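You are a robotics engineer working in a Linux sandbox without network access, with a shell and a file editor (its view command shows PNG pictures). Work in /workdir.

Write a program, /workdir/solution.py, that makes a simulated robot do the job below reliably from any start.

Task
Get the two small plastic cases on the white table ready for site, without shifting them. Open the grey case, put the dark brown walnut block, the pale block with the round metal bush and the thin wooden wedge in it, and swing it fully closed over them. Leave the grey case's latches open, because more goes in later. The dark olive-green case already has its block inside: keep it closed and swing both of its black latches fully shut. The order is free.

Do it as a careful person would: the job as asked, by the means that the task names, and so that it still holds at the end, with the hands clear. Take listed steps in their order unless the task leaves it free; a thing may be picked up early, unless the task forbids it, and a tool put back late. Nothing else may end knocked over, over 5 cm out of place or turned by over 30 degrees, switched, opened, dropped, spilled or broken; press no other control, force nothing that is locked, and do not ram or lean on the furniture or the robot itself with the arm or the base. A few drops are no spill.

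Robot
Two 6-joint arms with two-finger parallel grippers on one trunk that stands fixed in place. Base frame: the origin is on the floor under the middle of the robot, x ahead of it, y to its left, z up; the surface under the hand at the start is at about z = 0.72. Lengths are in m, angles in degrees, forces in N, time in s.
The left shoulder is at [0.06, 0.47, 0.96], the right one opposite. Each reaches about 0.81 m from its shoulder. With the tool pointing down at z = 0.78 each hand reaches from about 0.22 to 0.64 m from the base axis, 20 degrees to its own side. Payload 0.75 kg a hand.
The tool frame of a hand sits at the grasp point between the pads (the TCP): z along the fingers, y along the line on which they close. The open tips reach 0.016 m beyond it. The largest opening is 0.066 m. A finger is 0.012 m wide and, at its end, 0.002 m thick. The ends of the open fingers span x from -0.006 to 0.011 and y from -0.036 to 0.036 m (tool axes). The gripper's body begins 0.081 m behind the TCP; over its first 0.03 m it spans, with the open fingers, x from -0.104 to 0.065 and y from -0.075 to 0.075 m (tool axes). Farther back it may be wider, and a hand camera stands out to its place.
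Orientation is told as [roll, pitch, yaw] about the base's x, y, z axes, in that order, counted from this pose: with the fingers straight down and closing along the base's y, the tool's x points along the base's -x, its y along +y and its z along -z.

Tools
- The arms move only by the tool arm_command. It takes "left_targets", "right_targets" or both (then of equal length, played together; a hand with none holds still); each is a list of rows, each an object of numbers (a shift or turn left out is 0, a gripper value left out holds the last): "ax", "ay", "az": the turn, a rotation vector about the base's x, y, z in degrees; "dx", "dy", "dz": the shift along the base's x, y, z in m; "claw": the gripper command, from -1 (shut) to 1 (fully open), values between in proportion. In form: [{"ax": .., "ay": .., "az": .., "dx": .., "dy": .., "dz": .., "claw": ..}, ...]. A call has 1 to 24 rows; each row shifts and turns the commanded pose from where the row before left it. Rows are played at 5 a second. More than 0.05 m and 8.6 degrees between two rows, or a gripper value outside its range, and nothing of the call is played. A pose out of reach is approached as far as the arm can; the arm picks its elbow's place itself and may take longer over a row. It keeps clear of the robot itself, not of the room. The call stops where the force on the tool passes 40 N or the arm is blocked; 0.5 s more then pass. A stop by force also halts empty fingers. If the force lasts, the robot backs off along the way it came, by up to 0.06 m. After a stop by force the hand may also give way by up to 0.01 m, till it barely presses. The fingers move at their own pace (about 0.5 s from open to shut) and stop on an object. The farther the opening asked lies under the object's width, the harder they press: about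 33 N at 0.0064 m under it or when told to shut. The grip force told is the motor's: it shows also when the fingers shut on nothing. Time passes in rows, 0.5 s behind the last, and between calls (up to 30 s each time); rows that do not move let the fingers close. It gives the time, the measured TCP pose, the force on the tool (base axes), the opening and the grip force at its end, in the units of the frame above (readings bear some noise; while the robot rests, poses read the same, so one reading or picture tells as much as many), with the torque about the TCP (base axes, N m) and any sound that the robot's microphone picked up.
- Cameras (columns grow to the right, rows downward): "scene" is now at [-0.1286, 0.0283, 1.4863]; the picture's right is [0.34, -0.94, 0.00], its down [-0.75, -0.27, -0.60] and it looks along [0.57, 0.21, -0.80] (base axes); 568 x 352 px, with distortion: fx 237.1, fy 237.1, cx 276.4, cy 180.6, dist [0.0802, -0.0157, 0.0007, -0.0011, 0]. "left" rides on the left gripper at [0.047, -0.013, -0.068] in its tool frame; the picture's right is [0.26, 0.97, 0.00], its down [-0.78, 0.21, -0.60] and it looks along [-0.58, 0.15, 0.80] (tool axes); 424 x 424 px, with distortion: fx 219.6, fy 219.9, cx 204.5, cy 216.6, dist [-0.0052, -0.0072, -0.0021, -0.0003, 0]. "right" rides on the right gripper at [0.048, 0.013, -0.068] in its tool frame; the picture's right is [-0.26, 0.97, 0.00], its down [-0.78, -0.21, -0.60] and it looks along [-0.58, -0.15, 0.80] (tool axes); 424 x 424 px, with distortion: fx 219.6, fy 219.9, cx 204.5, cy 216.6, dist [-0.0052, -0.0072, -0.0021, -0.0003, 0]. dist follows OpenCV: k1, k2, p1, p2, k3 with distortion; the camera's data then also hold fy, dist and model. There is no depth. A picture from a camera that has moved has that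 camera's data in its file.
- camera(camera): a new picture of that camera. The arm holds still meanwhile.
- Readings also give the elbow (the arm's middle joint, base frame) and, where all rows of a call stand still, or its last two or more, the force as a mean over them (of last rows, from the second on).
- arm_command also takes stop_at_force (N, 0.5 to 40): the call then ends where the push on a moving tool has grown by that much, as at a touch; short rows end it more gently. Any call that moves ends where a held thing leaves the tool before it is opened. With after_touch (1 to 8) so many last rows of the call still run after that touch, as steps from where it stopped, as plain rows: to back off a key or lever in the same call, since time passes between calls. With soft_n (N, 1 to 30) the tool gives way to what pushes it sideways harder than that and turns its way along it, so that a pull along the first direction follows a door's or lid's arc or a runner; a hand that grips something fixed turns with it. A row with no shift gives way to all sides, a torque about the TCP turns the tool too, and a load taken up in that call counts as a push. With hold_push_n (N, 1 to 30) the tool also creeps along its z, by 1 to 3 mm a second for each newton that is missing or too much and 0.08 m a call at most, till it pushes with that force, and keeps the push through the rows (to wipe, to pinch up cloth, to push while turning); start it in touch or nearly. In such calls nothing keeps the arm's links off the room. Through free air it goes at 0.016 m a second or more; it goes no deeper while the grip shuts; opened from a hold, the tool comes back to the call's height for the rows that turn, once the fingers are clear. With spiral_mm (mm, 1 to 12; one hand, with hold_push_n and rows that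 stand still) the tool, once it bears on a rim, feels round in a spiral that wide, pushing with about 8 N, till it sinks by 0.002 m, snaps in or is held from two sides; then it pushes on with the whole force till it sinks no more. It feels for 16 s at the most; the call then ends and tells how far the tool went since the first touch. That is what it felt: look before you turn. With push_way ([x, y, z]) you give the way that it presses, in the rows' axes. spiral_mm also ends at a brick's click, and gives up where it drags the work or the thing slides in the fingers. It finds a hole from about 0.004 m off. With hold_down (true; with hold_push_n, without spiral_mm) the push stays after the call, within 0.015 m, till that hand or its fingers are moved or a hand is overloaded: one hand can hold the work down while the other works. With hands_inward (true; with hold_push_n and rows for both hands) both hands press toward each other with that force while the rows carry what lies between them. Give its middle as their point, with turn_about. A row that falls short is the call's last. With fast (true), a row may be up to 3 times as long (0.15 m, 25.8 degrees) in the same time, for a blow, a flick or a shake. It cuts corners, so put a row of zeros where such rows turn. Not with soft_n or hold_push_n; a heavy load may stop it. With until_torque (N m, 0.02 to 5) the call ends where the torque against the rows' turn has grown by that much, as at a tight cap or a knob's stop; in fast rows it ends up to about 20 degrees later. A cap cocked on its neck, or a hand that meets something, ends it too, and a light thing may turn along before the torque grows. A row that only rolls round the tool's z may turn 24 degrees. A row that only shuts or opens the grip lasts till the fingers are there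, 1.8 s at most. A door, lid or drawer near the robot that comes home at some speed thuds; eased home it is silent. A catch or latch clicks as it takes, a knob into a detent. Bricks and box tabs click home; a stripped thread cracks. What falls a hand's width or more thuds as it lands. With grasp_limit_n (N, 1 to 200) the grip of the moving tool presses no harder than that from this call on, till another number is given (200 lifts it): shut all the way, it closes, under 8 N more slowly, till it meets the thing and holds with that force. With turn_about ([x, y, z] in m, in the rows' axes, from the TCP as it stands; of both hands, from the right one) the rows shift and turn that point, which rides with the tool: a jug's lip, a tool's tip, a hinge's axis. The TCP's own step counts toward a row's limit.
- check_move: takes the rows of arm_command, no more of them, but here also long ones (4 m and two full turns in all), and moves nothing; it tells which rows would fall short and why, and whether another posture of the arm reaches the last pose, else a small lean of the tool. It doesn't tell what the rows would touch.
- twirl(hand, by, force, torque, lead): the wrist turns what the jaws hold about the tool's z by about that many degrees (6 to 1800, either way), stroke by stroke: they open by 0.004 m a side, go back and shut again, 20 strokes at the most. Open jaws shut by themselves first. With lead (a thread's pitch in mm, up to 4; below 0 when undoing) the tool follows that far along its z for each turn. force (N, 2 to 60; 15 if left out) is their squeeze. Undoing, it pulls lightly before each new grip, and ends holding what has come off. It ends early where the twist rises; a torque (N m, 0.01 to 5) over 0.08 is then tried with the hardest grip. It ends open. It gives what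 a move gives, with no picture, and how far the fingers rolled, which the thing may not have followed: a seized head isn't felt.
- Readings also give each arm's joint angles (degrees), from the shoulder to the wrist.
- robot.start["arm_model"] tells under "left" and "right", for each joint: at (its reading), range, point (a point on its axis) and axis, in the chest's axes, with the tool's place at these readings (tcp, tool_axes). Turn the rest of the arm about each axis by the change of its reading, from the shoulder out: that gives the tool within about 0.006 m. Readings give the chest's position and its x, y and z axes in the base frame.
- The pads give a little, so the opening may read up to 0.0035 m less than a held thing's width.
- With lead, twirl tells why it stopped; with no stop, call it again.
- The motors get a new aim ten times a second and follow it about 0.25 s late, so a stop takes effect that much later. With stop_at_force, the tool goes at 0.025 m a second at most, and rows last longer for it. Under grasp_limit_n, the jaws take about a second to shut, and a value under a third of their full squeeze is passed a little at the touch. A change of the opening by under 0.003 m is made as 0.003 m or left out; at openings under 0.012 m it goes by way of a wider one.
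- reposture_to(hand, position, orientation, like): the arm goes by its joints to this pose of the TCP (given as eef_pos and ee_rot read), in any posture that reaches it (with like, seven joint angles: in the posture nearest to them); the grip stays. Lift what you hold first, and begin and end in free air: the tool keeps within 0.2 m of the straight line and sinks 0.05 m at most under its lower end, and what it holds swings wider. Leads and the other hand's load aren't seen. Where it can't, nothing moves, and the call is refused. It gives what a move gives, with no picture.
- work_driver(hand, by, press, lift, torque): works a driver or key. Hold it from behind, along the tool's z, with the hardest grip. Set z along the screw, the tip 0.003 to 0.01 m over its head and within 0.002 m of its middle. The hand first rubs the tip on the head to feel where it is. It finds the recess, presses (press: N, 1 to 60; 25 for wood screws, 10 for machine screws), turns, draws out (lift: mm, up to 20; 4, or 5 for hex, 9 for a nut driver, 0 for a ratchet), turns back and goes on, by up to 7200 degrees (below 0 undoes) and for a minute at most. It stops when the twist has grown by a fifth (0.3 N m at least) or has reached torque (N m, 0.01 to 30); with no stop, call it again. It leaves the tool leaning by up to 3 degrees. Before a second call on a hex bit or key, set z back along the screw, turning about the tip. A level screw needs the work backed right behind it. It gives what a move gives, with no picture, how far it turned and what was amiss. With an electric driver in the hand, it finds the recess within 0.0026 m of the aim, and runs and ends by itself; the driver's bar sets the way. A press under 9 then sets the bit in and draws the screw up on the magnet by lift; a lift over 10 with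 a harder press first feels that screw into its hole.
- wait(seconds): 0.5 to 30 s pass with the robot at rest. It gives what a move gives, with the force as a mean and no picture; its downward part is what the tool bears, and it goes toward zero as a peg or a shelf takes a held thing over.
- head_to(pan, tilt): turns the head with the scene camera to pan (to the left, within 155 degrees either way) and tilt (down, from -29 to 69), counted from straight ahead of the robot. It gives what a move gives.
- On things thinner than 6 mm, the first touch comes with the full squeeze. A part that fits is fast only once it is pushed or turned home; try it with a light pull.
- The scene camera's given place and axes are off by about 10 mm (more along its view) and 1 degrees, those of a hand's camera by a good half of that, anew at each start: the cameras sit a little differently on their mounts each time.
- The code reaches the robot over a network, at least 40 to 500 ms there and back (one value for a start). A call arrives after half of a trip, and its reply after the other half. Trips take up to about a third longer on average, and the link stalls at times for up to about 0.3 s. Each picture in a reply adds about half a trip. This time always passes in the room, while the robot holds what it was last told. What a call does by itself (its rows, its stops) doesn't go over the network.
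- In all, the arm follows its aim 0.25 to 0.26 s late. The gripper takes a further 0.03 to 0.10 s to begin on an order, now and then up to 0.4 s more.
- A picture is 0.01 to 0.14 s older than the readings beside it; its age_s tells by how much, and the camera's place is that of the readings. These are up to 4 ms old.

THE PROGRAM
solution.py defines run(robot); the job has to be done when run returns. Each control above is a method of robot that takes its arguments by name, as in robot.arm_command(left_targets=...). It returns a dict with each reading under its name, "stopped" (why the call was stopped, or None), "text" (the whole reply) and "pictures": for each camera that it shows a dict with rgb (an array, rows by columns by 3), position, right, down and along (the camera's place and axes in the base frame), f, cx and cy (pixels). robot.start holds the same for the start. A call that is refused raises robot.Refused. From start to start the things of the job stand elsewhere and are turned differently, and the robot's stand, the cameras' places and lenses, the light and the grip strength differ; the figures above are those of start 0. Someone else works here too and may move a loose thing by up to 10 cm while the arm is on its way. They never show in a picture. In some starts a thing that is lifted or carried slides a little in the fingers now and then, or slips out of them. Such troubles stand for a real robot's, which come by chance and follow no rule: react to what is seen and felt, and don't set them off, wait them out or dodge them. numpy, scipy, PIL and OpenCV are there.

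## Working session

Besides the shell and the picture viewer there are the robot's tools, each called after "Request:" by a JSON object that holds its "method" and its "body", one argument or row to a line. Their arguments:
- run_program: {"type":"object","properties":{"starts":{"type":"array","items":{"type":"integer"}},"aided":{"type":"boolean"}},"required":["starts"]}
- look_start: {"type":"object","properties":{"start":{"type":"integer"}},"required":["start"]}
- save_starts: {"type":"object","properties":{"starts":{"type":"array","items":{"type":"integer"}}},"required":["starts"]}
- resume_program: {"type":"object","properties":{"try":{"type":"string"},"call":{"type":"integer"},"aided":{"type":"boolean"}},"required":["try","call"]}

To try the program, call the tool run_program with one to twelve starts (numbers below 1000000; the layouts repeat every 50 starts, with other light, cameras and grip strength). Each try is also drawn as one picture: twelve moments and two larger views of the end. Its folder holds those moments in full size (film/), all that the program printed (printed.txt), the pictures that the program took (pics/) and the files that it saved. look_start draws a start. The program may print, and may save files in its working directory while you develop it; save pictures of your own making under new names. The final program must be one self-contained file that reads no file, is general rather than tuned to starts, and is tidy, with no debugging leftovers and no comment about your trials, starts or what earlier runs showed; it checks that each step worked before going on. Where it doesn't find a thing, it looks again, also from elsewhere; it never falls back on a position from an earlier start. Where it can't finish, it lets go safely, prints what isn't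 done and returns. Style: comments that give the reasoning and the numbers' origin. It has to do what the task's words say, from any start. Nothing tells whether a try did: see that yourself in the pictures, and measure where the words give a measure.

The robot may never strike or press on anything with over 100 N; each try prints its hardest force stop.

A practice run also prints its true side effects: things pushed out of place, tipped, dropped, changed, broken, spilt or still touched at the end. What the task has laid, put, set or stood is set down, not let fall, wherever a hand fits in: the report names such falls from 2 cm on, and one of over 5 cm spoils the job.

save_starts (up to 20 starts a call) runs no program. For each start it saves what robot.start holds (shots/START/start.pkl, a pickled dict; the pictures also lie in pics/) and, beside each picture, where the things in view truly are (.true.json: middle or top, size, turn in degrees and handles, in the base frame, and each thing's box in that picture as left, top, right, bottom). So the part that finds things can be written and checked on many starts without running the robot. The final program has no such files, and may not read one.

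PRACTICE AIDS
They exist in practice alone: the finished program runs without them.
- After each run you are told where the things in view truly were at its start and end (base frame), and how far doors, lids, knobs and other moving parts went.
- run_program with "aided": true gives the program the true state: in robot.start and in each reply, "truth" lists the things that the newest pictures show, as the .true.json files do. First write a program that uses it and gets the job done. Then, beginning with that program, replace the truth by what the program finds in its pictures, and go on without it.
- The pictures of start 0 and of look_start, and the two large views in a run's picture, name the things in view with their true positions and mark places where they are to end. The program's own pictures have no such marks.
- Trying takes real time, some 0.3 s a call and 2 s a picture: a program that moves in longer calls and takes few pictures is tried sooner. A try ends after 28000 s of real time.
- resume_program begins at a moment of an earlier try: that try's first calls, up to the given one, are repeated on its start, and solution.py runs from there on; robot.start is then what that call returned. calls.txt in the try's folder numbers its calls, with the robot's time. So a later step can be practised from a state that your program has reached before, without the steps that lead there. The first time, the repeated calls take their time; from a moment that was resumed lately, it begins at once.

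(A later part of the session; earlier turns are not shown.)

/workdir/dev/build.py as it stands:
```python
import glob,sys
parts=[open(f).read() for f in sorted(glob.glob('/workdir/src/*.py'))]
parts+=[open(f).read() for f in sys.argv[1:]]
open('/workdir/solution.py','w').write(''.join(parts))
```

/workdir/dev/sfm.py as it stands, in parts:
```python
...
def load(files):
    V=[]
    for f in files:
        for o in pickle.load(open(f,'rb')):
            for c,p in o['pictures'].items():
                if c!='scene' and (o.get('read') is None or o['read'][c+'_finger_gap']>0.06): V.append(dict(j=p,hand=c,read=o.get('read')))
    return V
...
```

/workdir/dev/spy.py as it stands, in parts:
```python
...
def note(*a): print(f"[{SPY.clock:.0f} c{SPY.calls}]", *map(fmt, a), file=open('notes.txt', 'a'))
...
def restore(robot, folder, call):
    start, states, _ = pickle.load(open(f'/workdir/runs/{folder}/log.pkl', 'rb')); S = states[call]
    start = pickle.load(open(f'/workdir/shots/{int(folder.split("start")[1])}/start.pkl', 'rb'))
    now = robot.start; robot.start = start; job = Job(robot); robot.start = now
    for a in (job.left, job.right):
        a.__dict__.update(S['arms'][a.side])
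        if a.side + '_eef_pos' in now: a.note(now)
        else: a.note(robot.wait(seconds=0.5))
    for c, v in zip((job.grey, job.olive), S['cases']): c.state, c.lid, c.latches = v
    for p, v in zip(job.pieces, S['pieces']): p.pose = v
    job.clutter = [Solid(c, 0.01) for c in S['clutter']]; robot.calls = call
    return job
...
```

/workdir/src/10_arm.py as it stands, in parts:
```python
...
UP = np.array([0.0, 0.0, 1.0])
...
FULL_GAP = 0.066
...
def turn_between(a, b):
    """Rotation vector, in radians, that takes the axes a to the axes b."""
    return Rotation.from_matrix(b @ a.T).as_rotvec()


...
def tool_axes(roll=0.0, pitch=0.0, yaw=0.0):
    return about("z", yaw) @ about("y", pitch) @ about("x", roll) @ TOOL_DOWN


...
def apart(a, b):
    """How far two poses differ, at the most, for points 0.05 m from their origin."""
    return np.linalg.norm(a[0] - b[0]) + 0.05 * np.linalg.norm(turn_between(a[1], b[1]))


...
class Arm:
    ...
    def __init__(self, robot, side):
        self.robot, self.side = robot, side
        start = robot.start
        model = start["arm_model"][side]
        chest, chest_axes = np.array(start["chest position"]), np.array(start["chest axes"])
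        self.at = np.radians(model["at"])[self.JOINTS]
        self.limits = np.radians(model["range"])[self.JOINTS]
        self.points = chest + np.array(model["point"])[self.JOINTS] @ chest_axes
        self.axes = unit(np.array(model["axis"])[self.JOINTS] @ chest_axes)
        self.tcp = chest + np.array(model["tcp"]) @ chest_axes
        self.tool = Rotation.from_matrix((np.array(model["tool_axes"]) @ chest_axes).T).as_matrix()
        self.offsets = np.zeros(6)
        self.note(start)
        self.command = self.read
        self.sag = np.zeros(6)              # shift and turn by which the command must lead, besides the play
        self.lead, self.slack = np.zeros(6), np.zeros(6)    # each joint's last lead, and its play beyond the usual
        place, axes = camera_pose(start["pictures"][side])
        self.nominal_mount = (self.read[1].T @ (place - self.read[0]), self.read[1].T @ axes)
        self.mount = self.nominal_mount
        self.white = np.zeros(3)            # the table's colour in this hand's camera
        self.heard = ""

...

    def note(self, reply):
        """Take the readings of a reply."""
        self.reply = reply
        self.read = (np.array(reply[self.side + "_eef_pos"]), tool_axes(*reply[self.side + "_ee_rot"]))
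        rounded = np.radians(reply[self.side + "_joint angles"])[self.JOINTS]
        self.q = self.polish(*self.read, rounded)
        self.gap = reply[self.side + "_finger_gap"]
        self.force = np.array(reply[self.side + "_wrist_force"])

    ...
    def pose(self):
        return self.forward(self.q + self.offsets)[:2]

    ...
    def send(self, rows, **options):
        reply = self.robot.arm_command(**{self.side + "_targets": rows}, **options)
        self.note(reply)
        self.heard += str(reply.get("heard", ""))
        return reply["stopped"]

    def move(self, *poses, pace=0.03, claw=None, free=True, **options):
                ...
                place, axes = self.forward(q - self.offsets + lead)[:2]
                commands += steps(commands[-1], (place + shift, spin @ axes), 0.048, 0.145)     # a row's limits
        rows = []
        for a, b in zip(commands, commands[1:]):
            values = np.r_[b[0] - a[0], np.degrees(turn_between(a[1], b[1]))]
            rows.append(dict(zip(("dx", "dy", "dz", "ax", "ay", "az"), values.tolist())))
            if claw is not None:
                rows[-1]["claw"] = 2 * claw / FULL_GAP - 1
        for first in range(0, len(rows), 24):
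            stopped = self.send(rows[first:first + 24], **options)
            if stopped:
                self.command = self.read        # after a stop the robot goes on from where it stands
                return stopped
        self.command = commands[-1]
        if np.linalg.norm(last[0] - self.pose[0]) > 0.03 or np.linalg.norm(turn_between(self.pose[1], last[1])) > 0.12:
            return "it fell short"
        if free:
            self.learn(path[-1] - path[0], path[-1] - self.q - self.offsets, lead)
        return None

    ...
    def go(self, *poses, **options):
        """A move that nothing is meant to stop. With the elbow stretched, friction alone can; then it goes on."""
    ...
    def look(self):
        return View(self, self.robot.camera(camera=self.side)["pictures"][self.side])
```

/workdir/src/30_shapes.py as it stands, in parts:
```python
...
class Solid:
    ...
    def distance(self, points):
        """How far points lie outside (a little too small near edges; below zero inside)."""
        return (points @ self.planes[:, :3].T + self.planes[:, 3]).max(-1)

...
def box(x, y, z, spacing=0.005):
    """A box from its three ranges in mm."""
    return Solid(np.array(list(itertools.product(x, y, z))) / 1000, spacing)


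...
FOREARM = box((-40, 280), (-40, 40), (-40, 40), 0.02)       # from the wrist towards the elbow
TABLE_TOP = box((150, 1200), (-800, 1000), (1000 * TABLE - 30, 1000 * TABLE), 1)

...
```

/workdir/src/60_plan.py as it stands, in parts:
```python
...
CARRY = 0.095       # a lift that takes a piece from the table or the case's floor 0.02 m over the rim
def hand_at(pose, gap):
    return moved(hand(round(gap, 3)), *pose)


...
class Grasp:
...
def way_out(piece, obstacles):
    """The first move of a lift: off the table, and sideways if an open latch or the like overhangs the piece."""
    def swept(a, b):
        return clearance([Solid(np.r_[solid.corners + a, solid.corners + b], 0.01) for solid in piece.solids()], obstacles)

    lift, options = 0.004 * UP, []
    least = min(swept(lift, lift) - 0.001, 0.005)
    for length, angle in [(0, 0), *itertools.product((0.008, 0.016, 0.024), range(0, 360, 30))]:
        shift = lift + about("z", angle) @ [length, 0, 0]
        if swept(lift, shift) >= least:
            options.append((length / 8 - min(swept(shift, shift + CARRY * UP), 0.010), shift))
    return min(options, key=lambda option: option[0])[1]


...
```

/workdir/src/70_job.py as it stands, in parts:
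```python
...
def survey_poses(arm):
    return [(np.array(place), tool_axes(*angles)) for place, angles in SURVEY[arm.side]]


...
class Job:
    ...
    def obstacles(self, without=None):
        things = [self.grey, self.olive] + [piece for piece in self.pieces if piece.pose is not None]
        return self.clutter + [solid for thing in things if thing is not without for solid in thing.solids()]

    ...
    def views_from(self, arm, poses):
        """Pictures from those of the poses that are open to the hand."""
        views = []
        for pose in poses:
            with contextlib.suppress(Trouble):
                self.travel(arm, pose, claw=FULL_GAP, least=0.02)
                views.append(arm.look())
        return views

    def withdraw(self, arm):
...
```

```bash
cd /workdir && cat dev/e6.py; cat dev/e5.py; cat runs/026_start6/notes.txt | cut -c1-420; ls runs/026_start6; cat dev/lib.py; cat dev/t25.py
```

```text
def main(robot):
    job = restore(robot, '025_start6', 143); arm = job.left
    try: job.pack()
    except Trouble as e: note(e, arm.reply['text'])
    robot.camera(camera='scene')
def main(robot):
    job = restore(robot, '023_start6', 94); arm = job.left
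    m = [m for m in pickle.load(open('/workdir/runs/023_start6/moves.pkl', 'rb')) if m['call'] == 104][0]
    arm.command = arm.forward(m['cmd'])[:2]; arm.sag = m['sag']
    WATCH[:] = ['bushed', 'latch']; p = arm.pose
    note_truth(arm, p, 'left')
    r = arm.move(raised(p, 0.091), pace=0.015)
    note_truth(arm, p, 'left'); note_truth(arm, p, 'left')
    job.withdraw(arm); job.look_again(arm); job.persist(job.left, job.grey_step, 3); print(job.undone())
[0 c143] pack wedge cost 1.8 room 3 hold [ 8.  0. 10.] shift [0. 0. 4.]
[268 c145] EXTRA {'left hand out of reach, approached as far as the arm can': "row 5 (row 5: the arm would meet the robot's body; short by 0.003 m and 1.0 degrees)"} []
[268 c145] the left arm was stopped: it fell short clock: 267.7
left_eef_pos: [0.2266, 0.1163, 0.8087]
left_ee_rot: [7.6, -24.4, 59.6]
left_wrist_force: [-4.0, 14.7, 2.1]
left_wrist_torque: [-0.34, 0.03, 0.0]
left_finger_gap: 0.046
left_grasp_force: 0.2
left_joint angles: [71.3, 35.4, 0.0, 91.6, -13.3, 75.5, 138.4]
left_elbow: [0.1312, 0.259, 1.17]
left hand out of reach, approached as far as the arm can: row 5 (row 5: the arm would meet the robot's body; short by 0.003 m and 1.0 degrees)
right_eef_pos: [0.2941, -0.3205, 1.0338]
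right_ee_rot: [2.3, 9.3, 18.5]
right_wrist_force: [-0.3, -0.1, -0.6]
right_wrist_torque: [0.14, -0.13, 0.05]
right_finger_gap: 0.066
right_grasp_force: 0.0
right_joint angles: [29.7, -9.4, 0.0, 106.1, 4.0, 92.1, 11.1]
right_elbow: [0.0681, -0.4652, 1.266]
left joints allow a turn about the tool's z of: [90.0, 0.0]
chest position: [-0.0, 0.0, 0.9601]
chest axes: [[1.0, 0.0, 0.0], [0.0, 1.0, 0.0], [0.0, 0.0, 1.0]]
head pan, tilt: [12.5, 49.9]
calls.txt
film
film.png
log.pkl
moves.pkl
notes.txt
pics
printed.txt
solution.py
import glob,pickle,json,sys,time,os
sys.path.insert(0,'/workdir/dev')
for f in sorted(glob.glob('/workdir/src/*.py')): exec(compile(open(f).read(),f,'exec'))
from ov import grid
np.set_printoptions(suppress=True,linewidth=180)
class Fake:
    def __init__(s,start): s.start=start
def load6(s,run='006'):
    start,log=pickle.load(open(f'/workdir/runs/{run}_start{s}/log.pkl','rb'))
    r=Fake(start);arms={h:Arm(r,h) for h in('left','right')}
    V=[View(arms[h],start['pictures'][h]) for h in arms]
    for h,o,p in log:
        if h=='scene': continue
        arms[h].note(o);V.append(View(arms[h],p))
    return start,list(arms.values()),V
def truth(s):
    T={}
    for c in ['scene','left','right']:
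        for t in json.load(open(f'/workdir/shots/{s}/pics/000_{c}.true.json'))['things']:
            n=t['name']
            if 'latch' in n: n=('olive ' if t['pivot'][2]>0.78 else 'grey ')+n
            T[n]=t
    return T
S6=[0,2,3,6,7,8,11,22]
def start_of(s): return pickle.load(open(f'/workdir/shots/{s}/start.pkl','rb'))
def arms_of(s,f='/workdir/dev/mounts2.pkl'):
    M=pickle.load(open(f,'rb'));r=Fake(start_of(s));A={}
    for h in('left','right'):
        a=Arm(r,h);a.mount=M[s,h][0];a.offsets=M[s,h][3];A[h]=a
    return A
def load_pic(A,f,gap=0.066):
    j=json.load(open(f+'.json')); j['rgb']=cv2.imread(f+'.png')[...,::-1]
    a=A[f.split('_')[-1]]; place,axes=camera_pose(j); tool=axes@a.nominal_mount[1].T; p=place-tool@a.nominal_mount[0]
    q=np.radians(a.robot.start[a.side+'_joint angles'])[a.JOINTS]; p0,R0=a.forward(q)[:2]; sp=turn_between(R0,tool)
    for k in np.linspace(0,1,9)[1:]: q,ok=a.inverse(p0+(p-p0)*k,turn(sp*k)@R0,q)
    a.q=q;a.gap=gap; return View(a,j)
def wire(v,segs,S=3,crop=None,gamma=0.5,col=(0,0,255)):
    im=cv2.resize(v.rgb[...,::-1],None,fx=S,fy=S,interpolation=cv2.INTER_CUBIC); im=(255*(im/255.)**gamma).astype(np.uint8)
    for a,b in segs:
        px=(v.project(np.linspace(a,b,6))+.5)*S-.5
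        cv2.polylines(im,[(px*16).round().astype(np.int32)],False,col,1,cv2.LINE_AA,4)
    if crop: im=im[crop[1]*S:crop[3]*S,crop[0]*S:crop[2]*S]
    return im
def box_segs(lo,hi,o=0):
    C=np.array([[(lo,hi)[i][0],(lo,hi)[j][1],(lo,hi)[k][2]] for i in(0,1) for j in(0,1) for k in(0,1)])+o
    return [(C[a],C[b]) for a in range(8) for b in range(a) if bin(a^b).count('1')==1]
def tri(obs):
    N=np.zeros((3,3));r=np.zeros(3)
    for v,px in obs:
        w=unit(v.local_rays([px])[0]@v.axes.T);P=np.eye(3)-np.outer(w,w);N+=P;r+=P@v.place
    X=np.linalg.solve(N,r);return X,[np.linalg.norm(v.project(X)-px).round(1) for v,px in obs]
def dots(v,solids,others=[],S=3,gamma=0.5,im=None,col=(0,0,255)):
    if im is None:
        im=cv2.resize(v.rgb[...,::-1],None,fx=S,fy=S,interpolation=cv2.INTER_CUBIC); im=(255*(im/255.)**gamma).astype(np.uint8)
    sh,ol=visible_edges(v,solids,others); P=np.vstack([s.points for s in solids])
    for p,o in zip((v.project(P[sh])+.5)*S-.5,ol[sh]): cv2.circle(im,tuple((p*16).round().astype(int).tolist()),18,col if o else (0,255,0),-1,cv2.LINE_AA,4)
    return im
def crop_to(im,v,P,S,size):
    c=((v.project(P).mean(0))*S).astype(int); x=np.clip(c[0]-size[0]//2,0,im.shape[1]-size[0]); y=np.clip(c[1]-size[1]//2,0,im.shape[0]-size[1]); return im[y:y+size[1],x:x+size[0]]
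def true_case(s,grey=True):
    T=truth(s); c=Case('grey',74) if grey else Case('olive',113); pre='grey ' if grey else 'olive '
    h=np.array(T['pull jig case lid' if grey else 'hinge jig case lid']['pivot']); l=np.array(T[pre+'left latch']['pivot']); r=np.array(T[pre+'right latch']['pivot']); m=(l+r)/2
    yaw=np.degrees(np.arctan2(h[1]-m[1],h[0]-m[0])); c.state=np.r_[h,yaw]; return c
def cal6(s):
    start,arms,V=load6(s); M=pickle.load(open('/workdir/dev/mounts2.pkl','rb'))
    for a in arms: a.mount=M[s,a.side][0]; a.offsets=M[s,a.side][3]
    for v in V: v.locate()
    for a in arms: a.white=table_white([v for v in V if v.arm is a])
    return start,arms,V
TN=['oak wedge','bushed block','rough walnut block']
def true_pieces(s):
    T=truth(s); P=pieces()
    for p,n in zip(P,TN): p.pose=(np.array(T[n]['centre']),about('z',T[n]['yaw']))
    return P
def load_run(folder,call=None):
    start,states,raw=pickle.load(open(f'/workdir/runs/{folder}/log.pkl','rb'))
    if not states or call is not None and not isinstance(call,int): states=pickle.load(open(f'/workdir/runs/{call}/log.pkl','rb'))[1]; call=None
    S=states[call or max(states)]; job=Job(Fake(start_of(int(folder.split('start')[1])) if 'left' not in start.get('pictures',{}) or 'arm_model' not in start else start))
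    for a in (job.left,job.right): a.__dict__.update(S['arms'][a.side])
    for c,v in zip((job.grey,job.olive),S['cases']): c.state,c.lid,c.latches=v
    for p,v in zip(job.pieces,S['pieces']): p.pose=v
    job.clutter=[Solid(c,0.01) for c in S['clutter']]; V={}
    for n,side,pic,q,gap in raw:
        a=getattr(job,side); a.q=q; a.gap=gap; V[n if n else side]=View(a,pic)
    return job,V
def note(*a): print(*a)
def sheet(ims,cols,f='/workdir/dev/m1.png'):
    h=max(i.shape[0] for i in ims); w=max(i.shape[1] for i in ims); ims=[np.pad(i,((0,h-i.shape[0]),(0,w-i.shape[1]),(0,0))) for i in ims]; ims+=[ims[0]*0]*(-len(ims)%cols)
    cv2.imwrite(f,np.vstack([np.hstack(ims[k:k+cols]) for k in range(0,len(ims),cols)]))
exec(open('/workdir/dev/lib.py').read())
def tote(g): return [box((280,570),(590,900),(720,1060),0.01).moved(np.array([g.state[0]-0.683,g.state[1]-0.256,0]))]
def true_job(s):
    job=Job(Fake(start_of(s))); job.grey=true_case(s).put(lid=82); job.olive=true_case(s,False).put(latches=[0,0]); job.pieces=true_pieces(s); job.clutter=tote(job.grey); return job
if __name__=='__main__':
  for s in eval(sys.argv[1]):
    job=true_job(s); a=job.left; g=job.grey; out=[];t=time.time()
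    while job.loose():
        try: p,G=job.choose()
        except Trouble as e: out.append(str(e)); break
        obs=job.obstacles(p); _,spot=best_spot(a,G.hold,G.release,job.free_spots(p),obs)
        loc=joined(inverted(g.frame),spot); tool=joined(spot,G.hold); el=min(np.degrees(a.solve(x)[2]) for x in (tool,raised(tool,CARRY)))
        out.append(f"{p.name[:3]} c{G.cost:.1f} x{G.hold[0][0]*1000:.0f} t{np.degrees(np.arccos(-tool[1][2,2])):.0f} r{G.room*1000:.0f}/{clearance(hand_at(tool,G.release),obs)*1000:.0f} e{el:.0f}")
        p.pose=spot
    print(s,(g.state[:2]*1000).round(),f'{time.time()-t:.0f}s',' | '.join(out),flush=True)
```

View /workdir/start0/pics/000_scene.png

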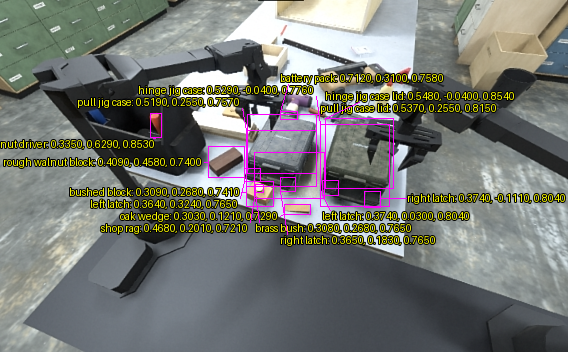

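```bash
cd /workdir && cat > dev/e7.py <<'EOF'
def rows_for(a, poses):
    rows = []
    for p, q in zip([a] + poses, poses):
        v = np.r_[q[0] - p[0], np.degrees(turn_between(p[1], q[1]))]
        rows.append(dict(zip(("dx", "dy", "dz", "ax", "ay", "az"), v.tolist())))
    return rows
def main(robot):
    job = Job(robot); arm = job.left
    job.right.go(survey_poses(job.right)[-1], claw=FULL_GAP)
    arm.go((np.array([0.33, 0.15, 0.95]), tool_axes(0, 0, 0)))
    R = tool_axes(7.6, -24.4, 59.6)
    for z in (0.81, 0.9):
        o = robot.robot.check_move(left_targets=rows_for(arm.command, [(np.array([x, 0.116, z]), R) for x in np.arange(0.30, 0.1, -0.01)]))
        note({k: v for k, v in o.items() if k != 'pictures'})
EOF
python3 dev/build.py dev/spy.py dev/e7.py
```

```text
(no output)
```

Request:
{"method": "run_program", "body": {
  "starts": [6],
  "aided": true
}}

```text
start 6: the program ran to its end; ended at 5 s after 4 calls; force stops 0; side effects: none; picture: runs/027_start6/film.png
truly, at the start (base frame, m): rough walnut block middle [0.391, 0.404, 0.74], turned -11.0 degrees; bushed block middle [0.302, 0.244, 0.741], turned 71.0 degrees; left latch middle [0.374, -0.02, 0.804], turned to 70.0 degrees (shut 0.0, open 70.0); right latch middle [0.374, -0.161, 0.804], turned to 70.0 degrees (shut 0.0, open 70.0); oak wedge middle [0.299, 0.136, 0.729], turned -114.0 degrees; hinge jig case lid middle [0.548, -0.09, 0.854], turned to -0.0 degrees (shut 0.0, open 105.0); right latch middle [0.364, 0.133, 0.765], turned to 70.0 degrees (shut 0.0, open 70.0); hinge jig case middle [0.529, -0.09, 0.776], turned -90.0 degrees; brass bush middle [0.301, 0.244, 0.765], slid to 0.0 (shut 0.0, open 0.016); left latch middle [0.364, 0.274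, 0.765], turned to 70.0 degrees (shut 0.0, open 70.0); pull jig case lid middle [0.537, 0.205, 0.815], turned to -0.0 degrees (shut 0.0, open 105.0); shop rag middle [0.468, 0.151, 0.721], its own corners [[0.614, 0.04, 0.721], [0.572, 0.295, 0.721], [0.332, 0.26, 0.721], [0.373, 0.004, 0.721]], 100% lying open; pull jig case middle [0.519, 0.205, 0.757], turned -90.0 degrees
truly, at the end (base frame, m): rough walnut block middle [0.391, 0.404, 0.74], turned -11.0 degrees; bushed block middle [0.302, 0.244, 0.741], turned 71.0 degrees; left latch middle [0.374, -0.02, 0.804], turned to 70.0 degrees (shut 0.0, open 70.0); right latch middle [0.374, -0.161, 0.804], turned to 70.0 degrees (shut 0.0, open 70.0); oak wedge middle [0.299, 0.136, 0.729], turned -114.0 degrees; right latch middle [0.364, 0.133, 0.765], turned to 70.0 degrees (shut 0.0, open 70.0); brass bush middle [0.301, 0.244, 0.765], slid to 0.0 (shut 0.0, open 0.016); left latch middle [0.364, 0.274, 0.765], turned to 70.0 degrees (shut 0.0, open 70.0); pull jig case lid middle [0.537, 0.205, 0.815], turned to -0.0 degrees (shut 0.0, open 105.0); shop rag middle [0.468, 0.151, 0.721], its own corners [[0.614, 0.04, 0.721], [0.572, 0.295, 0.721], [0.332, 0.26, 0.721], [0.373, 0.004, 0.721]], 100% lying open; pull jig case middle [0.519, 0.205, 0.757], turned -90.0 degrees; hinge jig case lid middle [0.548, -0.09, 0.854], turned to -0.0 degrees (shut 0.0, open 105.0); hinge jig case middle [0.529, -0.09, 0.776], turned -90.0 degrees; nut driver middle [0.335, 0.579, 0.853], turned 90.0 degrees; battery pack middle [0.712, 0.26, 0.758], turned 90.0 degrees
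truly, parts that move: left latch turns from 0 (shut) to 70 (open) degrees: 70 at the start, 70 to 70 on the way, 70 at the end; right latch turns from 0 (shut) to 70 (open) degrees: 70 at the start, 70 to 70 on the way, 70 at the end; hinge jig case lid turns from 0 (shut) to 105 (open) degrees: -0 at the start, -0 to -0 on the way, -0 at the end; right latch turns from 0 (shut) to 70 (open) degrees: 70 at the start, 70 to 70 on the way, 70 at the end; brass bush slides from 0 (shut) to 16 (open) mm: 0 at the start, 0 to 0 on the way, 0 at the end; left latch turns from 0 (shut) to 70 (open) degrees: 70 at the start, 70 to 70 on the way, 70 at the end; pull jig case lid turns from 0 (shut) to 105 (open) degrees: -0 at the start, -0 to -0 on the way, -0 at the end
cpu 0
```

```bash
cd /workdir && cat runs/027_start6/notes.txt | cut -c1-3000
```

```text
[4 c2] {'stopped': None, 'text': "left hand would fall short: row 9, 10, 11, 12, 13, 14, 15, 16, 17, 18, 19, 20 (row 9: the arm would meet the robot's body; short by 0.013 m and 0.0 degrees; no clear posture reaches the last pose from here)", 'left hand would fall short': "row 9, 10, 11, 12, 13, 14, 15, 16, 17, 18, 19, 20 (row 9: the arm would meet the robot's body; short by 0.013 m and 0.0 degrees; no clear posture reaches the last pose from here)", 'truth': [{'name': 'rough walnut block', 'centre': [0.391, 0.404, 0.74], 'size': [0.13, 0.06, 0.04], 'yaw': -11.0, 'tilt': 0, 'foot_top_z': [0.72, 0.76]}, {'name': 'bushed block', 'centre': [0.302, 0.244, 0.741], 'size': [0.08, 0.06, 0.04], 'yaw': 71.0, 'tilt': 1, 'foot_top_z': [0.72, 0.761]}, {'name': 'left latch', 'centre': [0.374, -0.02, 0.804], 'handles': [[0.351, -0.02, 0.805]], 'moves': 'turns', 'axis': [0.0, -1.0, 0.0], 'pivot': [0.402, -0.02, 0.796], 'now': 70.0, 'shut_open':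 [0.0, 70.0]}, {'name': 'right latch', 'centre': [0.374, -0.161, 0.804], 'handles': [[0.351, -0.161, 0.804]], 'moves': 'turns', 'axis': [0.0, -1.0, 0.0], 'pivot': [0.402, -0.161, 0.795], 'now': 70.0, 'shut_open': [0.0, 70.0]}, {'name': 'oak wedge', 'centre': [0.299, 0.136, 0.729], 'size': [0.09, 0.03, 0.018], 'yaw': -114.0, 'tilt': 0, 'foot_top_z': [0.72, 0.738]}, {'name': 'right latch', 'centre': [0.364, 0.133, 0.765], 'handles': [[0.341, 0.133, 0.765]], 'moves': 'turns', 'axis': [0.01, -1.0, 0.0], 'pivot': [0.392, 0.133, 0.756], 'now': 70.0, 'shut_open': [0.0, 70.0]}, {'name': 'brass bush', 'centre': [0.301, 0.244, 0.765], 'moves': 'slides', 'axis': [0.02, -0.01, -1.0], 'now': 0.0, 'shut_open': [0.0, 0.016]}, {'name': 'left latch', 'centre': [0.364, 0.274, 0.765], 'handles': [[0.34, 0.274, 0.765]], 'moves': 'turns', 'axis': [0.01, -1.0, 0.0], 'pivot': [0.391, 0.274, 0.756], 'now': 70.0, 'shut_open': [0.0, 70.0]}, {'name': 'pull jig case lid', 'centre': [0.537, 0.205, 0.815], 'handles': [[0.391, 0.204, 0.804]], 'moves': 'turns', 'axis': [-0.01, 1.0, 0.0], 'pivot': [0.682, 0.206, 0.795], 'now': -0.0, 'shut_open': [0.0, 105.0]}, {'name': 'shop rag', 'centre': [0.468, 0.151, 0.721], 'corners': [[0.332, 0.26, 0.721], [0.373, 0.004, 0.721], [0.614, 0.04, 0.721], [0.572, 0.295, 0.721]], 'top_z': 0.722, 'own_corners': [[0.614, 0.04, 0.721], [0.572, 0.295, 0.721], [0.332, 0.26, 0.721], [0.373, 0.004, 0.721]], 'lies_open': 1.0}, {'name': 'pull jig case', 'centre': [0.519, 0.205, 0.757], 'size': [0.21, 0.321, 0.072], 'yaw': -90.0, 'tilt': 0, 'foot_top_z': [0.721, 0.794]}, {'name': 'hinge jig case lid', 'centre': [0.548, -0.09, 0.854], 'handles': [[0.402, -0.09, 0.843]], 'moves': 'turns', 'axis': [0.0, 1.0, 0.0], 'pivot': [0.693, -0.09, 0.833], 'now': -0.0, 'shut_open': [0.0, 105.0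]}, {'name': 'hinge jig case', 'centre': [0.529, -0.09, 0.776], 'size': [0.21, 0.321, 0.112], 'yaw': -90.0, 'tilt': 0, 'foot_top_z': [0.72, 0.833]}, {'name': 'nut driver', 'centre': [0.335, 0.579, 0.853], 'size': [0.03, 0.03, 0.245], 'yaw': 90.0, 'tilt': 
[4 c2] {'stopped': None, 'text': 'every row is in reach', 'every row is in reach': '', 'truth': [{'name': 'rough walnut block', 'centre': [0.391, 0.404, 0.74], 'size': [0.13, 0.06, 0.04], 'yaw': -11.0, 'tilt': 0, 'foot_top_z': [0.72, 0.76]}, {'name': 'bushed block', 'centre': [0.302, 0.244, 0.741], 'size': [0.08, 0.06, 0.04], 'yaw': 71.0, 'tilt': 1, 'foot_top_z': [0.72, 0.761]}, {'name': 'left latch', 'centre': [0.374, -0.02, 0.804], 'handles': [[0.351, -0.02, 0.805]], 'moves': 'turns', 'axis': [0.0, -1.0, 0.0], 'pivot': [0.402, -0.02, 0.796], 'now': 70.0, 'shut_open': [0.0, 70.0]}, {'name': 'right latch', 'centre': [0.374, -0.161, 0.804], 'handles': [[0.351, -0.161, 0.804]], 'moves': 'turns', 'axis': [0.0, -1.0, 0.0], 'pivot': [0.402, -0.161, 0.795], 'now': 70.0, 'shut_open': [0.0, 70.0]}, {'name': 'oak wedge', 'centre': [0.299, 0.136, 0.729], 'size': [0.09, 0.03, 0.018], 'yaw': -114.0, 'tilt': 0, 'foot_top_z': [0.72, 0.738]}, {'name': 'right latch', 'centre': [0.364, 0.133, 0.765], 'handles': [[0.341, 0.133, 0.765]], 'moves': 'turns', 'axis': [0.01, -1.0, 0.0], 'pivot': [0.392, 0.133, 0.756], 'now': 70.0, 'shut_open': [0.0, 70.0]}, {'name': 'brass bush', 'centre': [0.301, 0.244, 0.765], 'moves': 'slides', 'axis': [0.02, -0.01, -1.0], 'now': 0.0, 'shut_open': [0.0, 0.016]}, {'name': 'left latch', 'centre': [0.364, 0.274, 0.765], 'handles': [[0.34, 0.274, 0.765]], 'moves': 'turns', 'axis': [0.01, -1.0, 0.0], 'pivot': [0.391, 0.274, 0.756], 'now': 70.0, 'shut_open': [0.0, 70.0]}, {'name': 'pull jig case lid', 'centre': [0.537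, 0.205, 0.815], 'handles': [[0.391, 0.204, 0.804]], 'moves': 'turns', 'axis': [-0.01, 1.0, 0.0], 'pivot': [0.682, 0.206, 0.795], 'now': -0.0, 'shut_open': [0.0, 105.0]}, {'name': 'shop rag', 'centre': [0.468, 0.151, 0.721], 'corners': [[0.332, 0.26, 0.721], [0.373, 0.004, 0.721], [0.614, 0.04, 0.721], [0.572, 0.295, 0.721]], 'top_z': 0.722, 'own_corners': [[0.614, 0.04, 0.721], [0.572, 0.295, 0.721], [0.332, 0.26, 0.721], [0.373, 0.004, 0.721]], 'lies_open': 1.0}, {'name': 'pull jig case', 'centre': [0.519, 0.205, 0.757], 'size': [0.21, 0.321, 0.072], 'yaw': -90.0, 'tilt': 0, 'foot_top_z': [0.721, 0.794]}, {'name': 'hinge jig case lid', 'centre': [0.548, -0.09, 0.854], 'handles': [[0.402, -0.09, 0.843]], 'moves': 'turns', 'axis': [0.0, 1.0, 0.0], 'pivot': [0.693, -0.09, 0.833], 'now': -0.0, 'shut_open': [0.0, 105.0]}, {'name': 'hinge jig case', 'centre': [0.529, -0.09, 0.776], 'size': [0.21, 0.321, 0.112], 'yaw': -90.0, 'tilt': 0, 'foot_top_z': [0.72, 0.833]}, {'name': 'nut driver', 'centre': [0.335, 0.579, 0.853], 'size': [0.03, 0.03, 0.245], 'yaw': 90.0, 'tilt': 0, 'foot_top_z': [0.731, 0.976]}, {'name': 'battery pack', 'centre': [0.712, 0.26, 0.758], 'size': [0.112, 0.074, 0.06], 'yaw': 90.0, 'tilt': 87, 'foot_top_z': [0.719, 0.796]}]}
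```

```bash
cd /workdir && cat > dev/e7.py <<'EOF'
import re
def rows_for(a, poses):
    rows = []
    for p, q in zip([a] + poses, poses):
        v = np.r_[q[0] - p[0], np.degrees(turn_between(p[1], q[1]))]
        rows.append(dict(zip(("dx", "dy", "dz", "ax", "ay", "az"), v.tolist())))
    return rows
def main(robot):
    job = Job(robot); arm = job.left
    job.right.go(survey_poses(job.right)[-1], claw=FULL_GAP)
    arm.go((np.array([0.33, 0.15, 0.95]), tool_axes(0, 0, 0)))
    out = []
    for ang in [(0,0,0),(0,0,90),(0,0,-90),(0,-25,0),(0,25,0),(0,-25,60),(0,25,60),(0,-25,-60),(0,25,-60),(0,-40,0),(0,0,45),(0,0,-45),(0,25,-120)]:
      R = tool_axes(*ang)
      for y in (0.12, 0.35):
        line = []
        for z in (0.735, 0.76, 0.785, 0.81, 0.835, 0.86):
            xs = np.arange(0.36, 0.13, -0.01)
            o = robot.robot.check_move(left_targets=rows_for(arm.command, [(np.array([x, y, z]), R) for x in xs]))
            m = re.search(r'\(row (\d+): ([^;]*); short by ([\d.]+)', o['text'])
            line.append(f"{xs[int(m[1])-1]*1000:.0f}+{float(m[3])*1000:.0f}{'' if 'body' in m[2] else m[2][:12]}" if m else '-' if 'every' in o['text'] else o['text'])
            out.append((ang, y, z, xs, o['text']))
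        note(ang, y, *line)
    pickle.dump(out, open('scan.pkl', 'wb'))
EOF
python3 dev/build.py dev/spy.py dev/e7.py
```

```text
(no output)
```

Request:
{"method": "run_program", "body": {
  "starts": [6]
}}

```text
start 6: the program ran to its end; ended at 24 s after 158 calls; force stops 0; side effects: none; picture: runs/028_start6/film.png
truly, at the start (base frame, m): rough walnut block middle [0.391, 0.404, 0.74], turned -11.0 degrees; bushed block middle [0.302, 0.244, 0.741], turned 71.0 degrees; left latch middle [0.374, -0.02, 0.804], turned to 70.0 degrees (shut 0.0, open 70.0); right latch middle [0.374, -0.161, 0.804], turned to 70.0 degrees (shut 0.0, open 70.0); oak wedge middle [0.299, 0.136, 0.729], turned -114.0 degrees; hinge jig case lid middle [0.548, -0.09, 0.854], turned to -0.0 degrees (shut 0.0, open 105.0); right latch middle [0.364, 0.133, 0.765], turned to 70.0 degrees (shut 0.0, open 70.0); hinge jig case middle [0.529, -0.09, 0.776], turned -90.0 degrees; brass bush middle [0.301, 0.244, 0.765], slid to 0.0 (shut 0.0, open 0.016); left latch middle [0.364, 0.274, 0.765], turned to 70.0 degrees (shut 0.0, open 70.0); pull jig case lid middle [0.537, 0.205, 0.815], turned to -0.0 degrees (shut 0.0, open 105.0); shop rag middle [0.468, 0.151, 0.721], its own corners [[0.614, 0.04, 0.721], [0.572, 0.295, 0.721], [0.332, 0.26, 0.721], [0.373, 0.004, 0.721]], 100% lying open; pull jig case middle [0.519, 0.205, 0.757], turned -90.0 degrees
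truly, at the end (base frame, m): rough walnut block middle [0.391, 0.404, 0.74], turned -11.0 degrees; bushed block middle [0.302, 0.244, 0.741], turned 71.0 degrees; left latch middle [0.374, -0.02, 0.804], turned to 70.0 degrees (shut 0.0, open 70.0); right latch middle [0.374, -0.161, 0.804], turned to 70.0 degrees (shut 0.0, open 70.0); oak wedge middle [0.299, 0.136, 0.729], turned -114.0 degrees; right latch middle [0.364, 0.133, 0.765], turned to 70.0 degrees (shut 0.0, open 70.0); brass bush middle [0.301, 0.244, 0.765], slid to 0.0 (shut 0.0, open 0.016); left latch middle [0.364, 0.274, 0.765], turned to 70.0 degrees (shut 0.0, open 70.0); pull jig case lid middle [0.537, 0.205, 0.815], turned to -0.0 degrees (shut 0.0, open 105.0); shop rag middle [0.468, 0.151, 0.721], its own corners [[0.614, 0.04, 0.721], [0.572, 0.295, 0.721], [0.332, 0.26, 0.721], [0.373, 0.004, 0.721]], 100% lying open; pull jig case middle [0.519, 0.205, 0.757], turned -90.0 degrees; hinge jig case lid middle [0.548, -0.09, 0.854], turned to -0.0 degrees (shut 0.0, open 105.0); hinge jig case middle [0.529, -0.09, 0.776], turned -90.0 degrees; nut driver middle [0.335, 0.579, 0.853], turned 90.0 degrees; battery pack middle [0.712, 0.26, 0.758], turned 90.0 degrees
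truly, parts that move: left latch turns from 0 (shut) to 70 (open) degrees: 70 at the start, 70 to 70 on the way, 70 at the end; right latch turns from 0 (shut) to 70 (open) degrees: 70 at the start, 70 to 70 on the way, 70 at the end; hinge jig case lid turns from 0 (shut) to 105 (open) degrees: -0 at the start, -0 to -0 on the way, -0 at the end; right latch turns from 0 (shut) to 70 (open) degrees: 70 at the start, 70 to 70 on the way, 70 at the end; brass bush slides from 0 (shut) to 16 (open) mm: 0 at the start, 0 to 0 on the way, 0 at the end; left latch turns from 0 (shut) to 70 (open) degrees: 70 at the start, 70 to 70 on the way, 70 at the end; pull jig case lid turns from 0 (shut) to 105 (open) degrees: -0 at the start, -0 to -0 on the way, -0 at the end
cpu 1
```

```bash
cd /workdir && cat runs/028_start6/notes.txt | cut -c1-300
```

```text
[4 c2] (0, 0, 0) 0.12 240+5 200+7 200+5 190+5 180+8 -
[4 c2] (0, 0, 0) 0.35 240+5 200+8 200+4 190+4 180+9 160+4
[4 c2] (0, 0, 90) 0.12 250+5 230+10 230+9 220+9 210+6 -
[4 c2] (0, 0, 90) 0.35 250+5 230+10 230+9 220+9 210+6 -
[4 c2] (0, 0, -90) 0.12 240+13 230+9 230+6 220+7 210+6 -
[4 c2] (0, 0, -90) 0.35 240+13 230+9 230+6 220+7 210+6 -
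[4 c2] (0, -25, 0) 0.12 260+13 260+12 260+5 200+6 180+8 -
[4 c2] (0, -25, 0) 0.35 270+6 260+13 260+5 200+12 200+5 180+12
[4 c2] (0, 25, 0) 0.12 190+11 180+10 190+5 190+5 190+5 -
[4 c2] (0, 25, 0) 0.35 190+12 180+10 190+5 190+5 190+5 150+7
[4 c2] (0, -25, 60) 0.12 270+4 260+10 250+5 230+10 210+8 -
[4 c2] (0, -25, 60) 0.35 260+12 260+10 250+5 230+10 210+8 150+6
[4 c2] (0, 25, 60) 0.12 230+6 220+13 220+10 220+4 210+8 -
[4 c2] (0, 25, 60) 0.35 230+6 230+4 220+10 220+4 210+8 180+4
[4 c2] (0, -25, -60) 0.12 260+11 260+7 250+4 230+7 210+8 -
[4 c2] (0, -25, -60) 0.35 260+11 260+7 250+4 230+7 210+8 180+12
[4 c2] (0, 25, -60) 0.12 230+4 220+11 220+9 210+13 210+8 -
[4 c2] (0, 25, -60) 0.35 230+4 220+11 220+9 210+13 210+8 -
[4 c2] (0, -40, 0) 0.12 300+11 270+11 270+11 260+10 180+8 -
[4 c2] (0, -40, 0) 0.35 360+10joint 6 at i 330+10joint 6 at i 270+12 260+11 220+4 200+7
[4 c2] (0, 0, 45) 0.12 240+5 230+11 230+9 220+5 200+13 -
[4 c2] (0, 0, 45) 0.35 240+5 230+11 230+9 220+5 200+13 160+9
[4 c2] (0, 0, -45) 0.12 230+12 230+11 230+6 220+4 200+13 -
[4 c2] (0, 0, -45) 0.35 230+12 230+11 230+6 220+4 200+13 -
[4 c2] (0, 25, -120) 0.12 260+12 260+11 240+13 230+9 200+13 -
[4 c2] (0, 25, -120) 0.35 260+11 260+11 240+13 230+9 200+13 150+9
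```

```bash
cd /workdir && cat > dev/t37.py <<'EOF'
exec(open('/workdir/dev/lib.py').read())
import re
S=pickle.load(open('/workdir/runs/028_start6/scan.pkl','rb')); L=[]
for ang,y,z,xs,t in S:
    m=re.search(r'\(row (\d+): ([^;]*); short by ([\d.]+)',t)
    if m and 'body' in m[2]: L.append((ang,y,z,xs[int(m[1])-1]+float(m[3])))
def clr(H,B): return min(min(a.distance(B.points).min(),B.distance(a.points).min()) for a in H)
res=[]
for X in range(120,200,10):
  for Z in range(800,880,10):
    B=box((-300,X),(-700,700),(600,Z),0.01)
    c=np.array([clr(hand_at((np.array([x,y,z]),tool_axes(*ang)),0.046),B) for ang,y,z,x in L if z<0.85])
    res.append((c.std(),X,Z,c.min(),c.mean(),c.max()))
for r in sorted(res)[:8]: print(np.round(r,4))
_,X,Z,*_=sorted(res)[0]; B=box((-300,X),(-700,700),(600,Z),0.01)
last=None
for ang,y,z,x in L:
    if (ang,y)!=last: print('\n',ang,y,end=' '); last=ang,y
    print('%.0f'%(1000*clr(hand_at((np.array([x,y,z]),tool_axes(*ang)),0.046),B)),end=' ')
EOF
python3 dev/t37.py
```

```text
[  0.0075 170.     830.      -0.0213   0.0063   0.0204]
[  0.0075 190.     830.      -0.0375  -0.0079   0.0072]
[  0.0075 170.     810.      -0.0175   0.012    0.0272]
[  0.0075 190.     840.      -0.0394  -0.0109   0.0014]
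[  0.0076 190.     850.      -0.0413  -0.0136   0.0004]
[  0.0076 180.     820.      -0.0275   0.0022   0.0172]
[  0.0076 180.     830.      -0.0294  -0.001    0.0114]
[  0.0076 170.     820.      -0.0194   0.009    0.0214]

 (0, 0, 0) 0.12 9 -4 8 4 4 
 (0, 0, 0) 0.35 9 -4 7 4 5 14 
 (0, 0, 90) 0.12 9 10 20 15 13 
 (0, 0, 90) 0.35 9 10 20 15 13 
 (0, 0, -90) 0.12 7 10 18 14 13 
 (0, 0, -90) 0.35 7 10 18 14 13 
 (0, -25, 0) 0.12 1 -0 1 1 3 
 (0, -25, 0) 0.35 4 1 1 4 12 17 
 (0, 25, 0) 0.12 -1 5 10 10 10 
 (0, 25, 0) 0.35 0 5 10 10 10 15 
 (0, -25, 60) 0.12 4 2 11 8 9 
 (0, -25, 60) 0.35 2 2 11 8 9 11 
 (0, 25, 60) 0.12 5 8 15 14 14 
 (0, 25, 60) 0.35 5 9 15 14 14 12 
 (0, -25, -60) 0.12 1 1 10 8 9 
 (0, -25, -60) 0.35 1 1 10 8 9 12 
 (0, 25, -60) 0.12 3 8 14 13 14 
 (0, 25, -60) 0.35 3 8 14 13 14 
 (0, -40, 0) 0.12 7 -4 -4 -2 1 
 (0, -40, 0) 0.35 -3 -1 13 23 
 (0, 0, 45) 0.12 1 3 11 10 10 
 (0, 0, 45) 0.35 1 3 11 10 10 14 
 (0, 0, -45) 0.12 -2 3 9 10 10 
 (0, 0, -45) 0.35 -2 3 9 10 10 
 (0, 25, -120) 0.12 -20 -17 -13 8 7 
 (0, 25, -120) 0.35 -21 -17 -13 8 7 13 
```

```bash
cd /workdir && python3 - <<'EOF'
import re
p='src/10_arm.py'; s=open(p).read()
s=s.replace("self.note(start)","self.take(start)").replace("def note(self, reply):","def take(self, reply):").replace("self.note(reply)","self.take(reply)")
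s=s.replace('''        self.heard += str(reply.get("heard", ""))
        return reply["stopped"]
''','''        self.heard += str(reply.get("heard", ""))
        return reply["stopped"] or next((key for key in reply if "out of reach" in key), None)
''')
s=s.replace('''        for first in range(0, len(rows), 24):
            stopped = self.send(rows[first:first + 24], **options)
            if stopped:
                self.command = self.read        # after a stop the robot goes on from where it stands
                return stopped
        self.command = commands[-1]
        if np.linalg.norm(last[0] - self.pose[0]) > 0.03 or np.linalg.norm(turn_between(self.pose[1], last[1])) > 0.12:
            return "it fell short"
        if free:
''','''        calls = (self.send(rows[first:first + 24], **options) for first in range(0, len(rows), 24))
        stopped = next(filter(None, calls), None)
        if stopped or apart(last, self.pose) > 0.035:
            # After a stop the robot goes on from where it stands; else from the command that holds it there.
            self.command = self.read if self.reply["stopped"] else (self.read[0] + shift, spin @ self.read[1])
            return stopped or "it fell short"
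        self.command = commands[-1]
        if free:
''')
open(p,'w').write(s)
p='src/30_shapes.py'; s=open(p).read()
s=s.replace('''TABLE_TOP = box(''','''ROBOT_BASE = box((-300, 185), (-700, 700), (600, 835), 0.02)    # with the margin that the robot keeps to it
TABLE_TOP = box(''')
open(p,'w').write(s)
p='src/70_job.py'; s=open(p).read()
s=s.replace("return self.clutter + [solid for thing","return [ROBOT_BASE] + self.clutter + [solid for thing")
open(p,'w').write(s)
p='src/60_plan.py'; s=open(p).read()
s=s.replace("options.append((length / 8 - min(swept(shift, shift + CARRY * UP), 0.010), shift))","options.append(((length - shift[0]) / 8 - min(swept(shift, shift + CARRY * UP), 0.006), shift))")
open(p,'w').write(s)
for p in ['dev/spy.py','dev/lib.py']:
    s=open(p).read(); s=s.replace('a.note(now)','a.take(now)').replace('a.note(robot.wait','a.take(robot.wait').replace('arms[h].note(o)','arms[h].take(o)'); open(p,'w').write(s)
EOF
(python3 dev/t25.py "range(0,14)" > dev/a.txt &  python3 dev/t25.py "range(14,27)" > dev/b.txt & python3 dev/t25.py "range(27,40)" > dev/c.txt; wait; cat dev/a.txt dev/b.txt dev/c.txt); nproc
```

```text
0 [683. 256.] 4s wed c0.0 x-18 t0 r19/17 e70 | bus c1.2 x-9 t10 r5/12 e81 | wal c0.5 x-9 t10 r21/15 e63
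1 [682. 206.] 4s wed c0.1 x-14 t10 r19/16 e71 | bus c0.0 x4 t0 r13/14 e86 | wal c1.2 x-9 t10 r30/12 e65
2 [733. 206.] 9s wed c0.2 x-8 t10 r12/16 e54 | bus c4.0 x4 t0 r15/28 e70 | wal c1.4 x3 t20 r27/15 e56
3 [682. 206.] 5s wed c0.1 x-14 t10 r19/16 e71 | bus c4.0 x0 t0 r15/19 e85 | wal c1.2 x-9 t10 r12/12 e65
4 [682. 206.] 3s wed c0.1 x-14 t10 r19/16 e71 | bus c0.0 x4 t0 r16/14 e86 | wal c1.2 x-9 t10 r10/12 e65
5 [683. 256.] 3s wed c0.0 x-18 t0 r14/17 e70 | bus c4.0 x0 t0 r25/19 e91 | wal c0.5 x-9 t10 r25/15 e63
6 [682. 206.] 4s bus c0.2 x-9 t10 r10/15 e74 | wed c1.8 x8 t30 r4/4 e79 | wal c0.2 x9 t10 r21/12 e66
7 [732. 156.] 10s wed c0.1 x-21 t10 r21/16 e48 | bus c1.4 x-16 t0 r21/12 e67 | wal c2.3 x21 t20 r5/12 e52
8 [682. 206.] 4s wed c0.0 x-12 t0 r11/17 e60 | bus c4.0 x2 t0 r10/16 e84 | wal c6.9 x51 t10 r4/9 e78
9 [682. 206.] 3s wed c1.3 x-35 t20 r8/16 e81 | bus c4.0 x4 t0 r9/30 e83 | wal c1.5 x3 t20 r10/13 e69
10 [682. 256.] 2s wed c0.1 x-24 t0 r13/17 e73 | bus c4.0 x4 t0 r10/28 e90 | wal c5.4 x-46 t0 r7/11 e70
11 [682. 206.] 4s wed c0.1 x-14 t10 r19/16 e71 | bus c1.2 x-3 t10 r9/15 e95 | wal c1.2 x9 t10 r11/12 e65
12 [682. 256.] 2s wed c0.0 x-12 t0 r9/17 e70 | bus c4.0 x0 t0 r24/19 e92 | wal c1.1 x-3 t10 r9/15 e69
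13 [683. 256.] 2s wed c0.9 x4 t10 r9/16 e74 | bus c4.0 x0 t0 r25/19 e91 | wal c0.5 x-9 t10 r21/15 e63
14 [682. 206.] 4s wed c0.8 x-29 t20 r9/16 e81 | bus c1.9 x21 t10 r7/12 e70 | wal c1.5 x3 t20 r25/13 e71
15 [733. 206.] 5s wed c0.2 x-27 t10 r17/16 e60 | bus c0.1 x-2 t0 r8/14 e73 | wal c1.5 x-9 t20 r22/13 e56
16 [682. 256.] 3s wed c0.9 x4 t10 r10/16 e75 | bus c1.2 x-3 t10 r9/15 e102 | wal c0.5 x9 t10 r21/15 e63
17 [682. 206.] 3s wed c0.1 x-14 t10 r19/16 e71 | bus c0.0 x4 t0 r30/14 e86 | wal c1.2 x-9 t10 r30/12 e65
18 [683. 256.] 3s wed c0.0 x-18 t0 r11/17 e70 | bus c4.0 x2 t0 r17/16 e91 | wal c0.5 x9 t10 r26/15 e62
19 [683. 256.] 3s wed c0.8 x-1 t0 r9/17 e66 | bus c4.0 x0 t0 r25/19 e91 | wal c0.2 x-3 t10 r25/15 e65
20 [682. 206.] 5s wed c0.1 x-14 t10 r19/16 e71 | wal c1.2 x-3 t10 r10/14 e61 | bus c4.0 x2 t0 r15/16 e84
21 [732. 206.] 7s wed c0.2 x-27 t10 r17/16 e60 | bus c0.4 x-8 t0 r8/15 e75 | wal c2.3 x-15 t20 r15/11 e61
22 [732. 156.] 10s wed c0.1 x-21 t10 r22/16 e48 | bus c4.0 x-2 t0 r16/16 e62 | wal c1.0 x-3 t30 r9/10 e54
23 [733. 206.] 7s wed c0.2 x-27 t10 r17/16 e60 | bus c4.0 x-2 t0 r17/15 e70 | wal c0.9 x21 t10 r16/8 e51
24 [682. 206.] 4s wed c0.1 x-14 t10 r19/16 e71 | bus c4.0 x2 t0 r10/16 e84 | wal c1.2 x-9 t10 r30/12 e65
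25 [682. 206.] 4s wed c0.1 x-14 t10 r19/16 e71 | bus c0.1 x-2 t0 r8/15 e87 | wal c1.2 x9 t10 r17/12 e65
26 [682. 256.] 1s wed c0.0 x-18 t0 r14/17 e71 | bus c0.4 x8 t0 r10/15 e96 | wal c0.5 x-9 t10 r21/15 e63
27 [682. 206.] 6s wed c0.1 x-24 t0 r12/17 e64 | wal c0.2 x3 t10 r21/15 e56 | bus c2.4 x-28 t0 r8/12 e90
28 [682. 206.] 4s wed c0.1 x-14 t10 r16/16 e71 | bus c0.1 x2 t0 r12/15 e87 | wal c1.2 x-9 t10 r13/12 e65
29 [682. 206.] 4s wed c0.1 x-14 t10 r15/16 e71 | bus c0.0 x4 t0 r8/14 e86 | wal c1.2 x9 t10 r15/12 e65
30 [682. 206.] 4s wed c0.1 x-14 t10 r19/16 e71 | bus c4.0 x4 t0 r9/28 e83 | wal c1.2 x-9 t10 r21/12 e65
31 [732. 256.] 5s wed c0.1 x-21 t10 r22/16 e66 | bus c0.0 x4 t0 r20/14 e79 | wal c1.2 x9 t10 r30/12 e53
32 [682. 206.] 4s wed c0.1 x-14 t10 r19/16 e71 | bus c0.0 x-4 t0 r8/14 e88 | wal c1.2 x9 t10 r15/12 e65
33 [732. 156.] 10s wed c0.1 x-21 t10 r21/16 e48 | bus c1.8 x22 t0 r7/12 e67 | wal c0.8 x-15 t20 r18/9 e49
34 [683. 206.] 4s wed c0.1 x-14 t10 r15/16 e70 | bus c0.0 x-4 t0 r14/14 e87 | wal c1.2 x-9 t10 r8/12 e65
35 [683. 206.] 4s wed c0.1 x-14 t10 r15/16 e70 | bus c4.0 x2 t0 r10/16 e84 | wal c1.5 x-15 t10 r10/12 e65
36 [683. 256.] 3s wed c0.0 x-18 t0 r14/17 e70 | bus c4.0 x0 t0 r25/19 e91 | wal c0.5 x-9 t10 r23/15 e62
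37 [682. 206.] 5s wed c0.1 x-24 t0 r17/17 e65 | bus c4.0 x2 t0 r10/16 e84 | wal c0.2 x3 t10 r17/15 e56
38 [682. 256.] 3s wed c0.1 x-12 t0 r11/17 e69 | bus c1.0 x-4 t0 r9/15 e94 | wal c0.5 x9 t10 r21/15 e63
39 [683. 256.] 3s wed c0.0 x-18 t0 r14/17 e70 | bus c4.0 x0 t0 r25/19 e91 | wal c0.5 x9 t10 r21/15 e63
2
```

```bash
cd /workdir && python3 - <<'EOF'
p='src/60_plan.py'; s=open(p).read()
s=s.replace("((length - shift[0]) / 8 - min(","((length - shift[0] / 2) / 8 - min(")
open(p,'w').write(s)
p='src/70_job.py'; s=open(p).read()
s=s.replace('''                views.append(arm.look())
        return views
''','''                views.append(arm.look())
        return views or [arm.look()]
''')
open(p,'w').write(s)
EOF
python3 dev/build.py dev/spy.py
```

```text
(no output)
```

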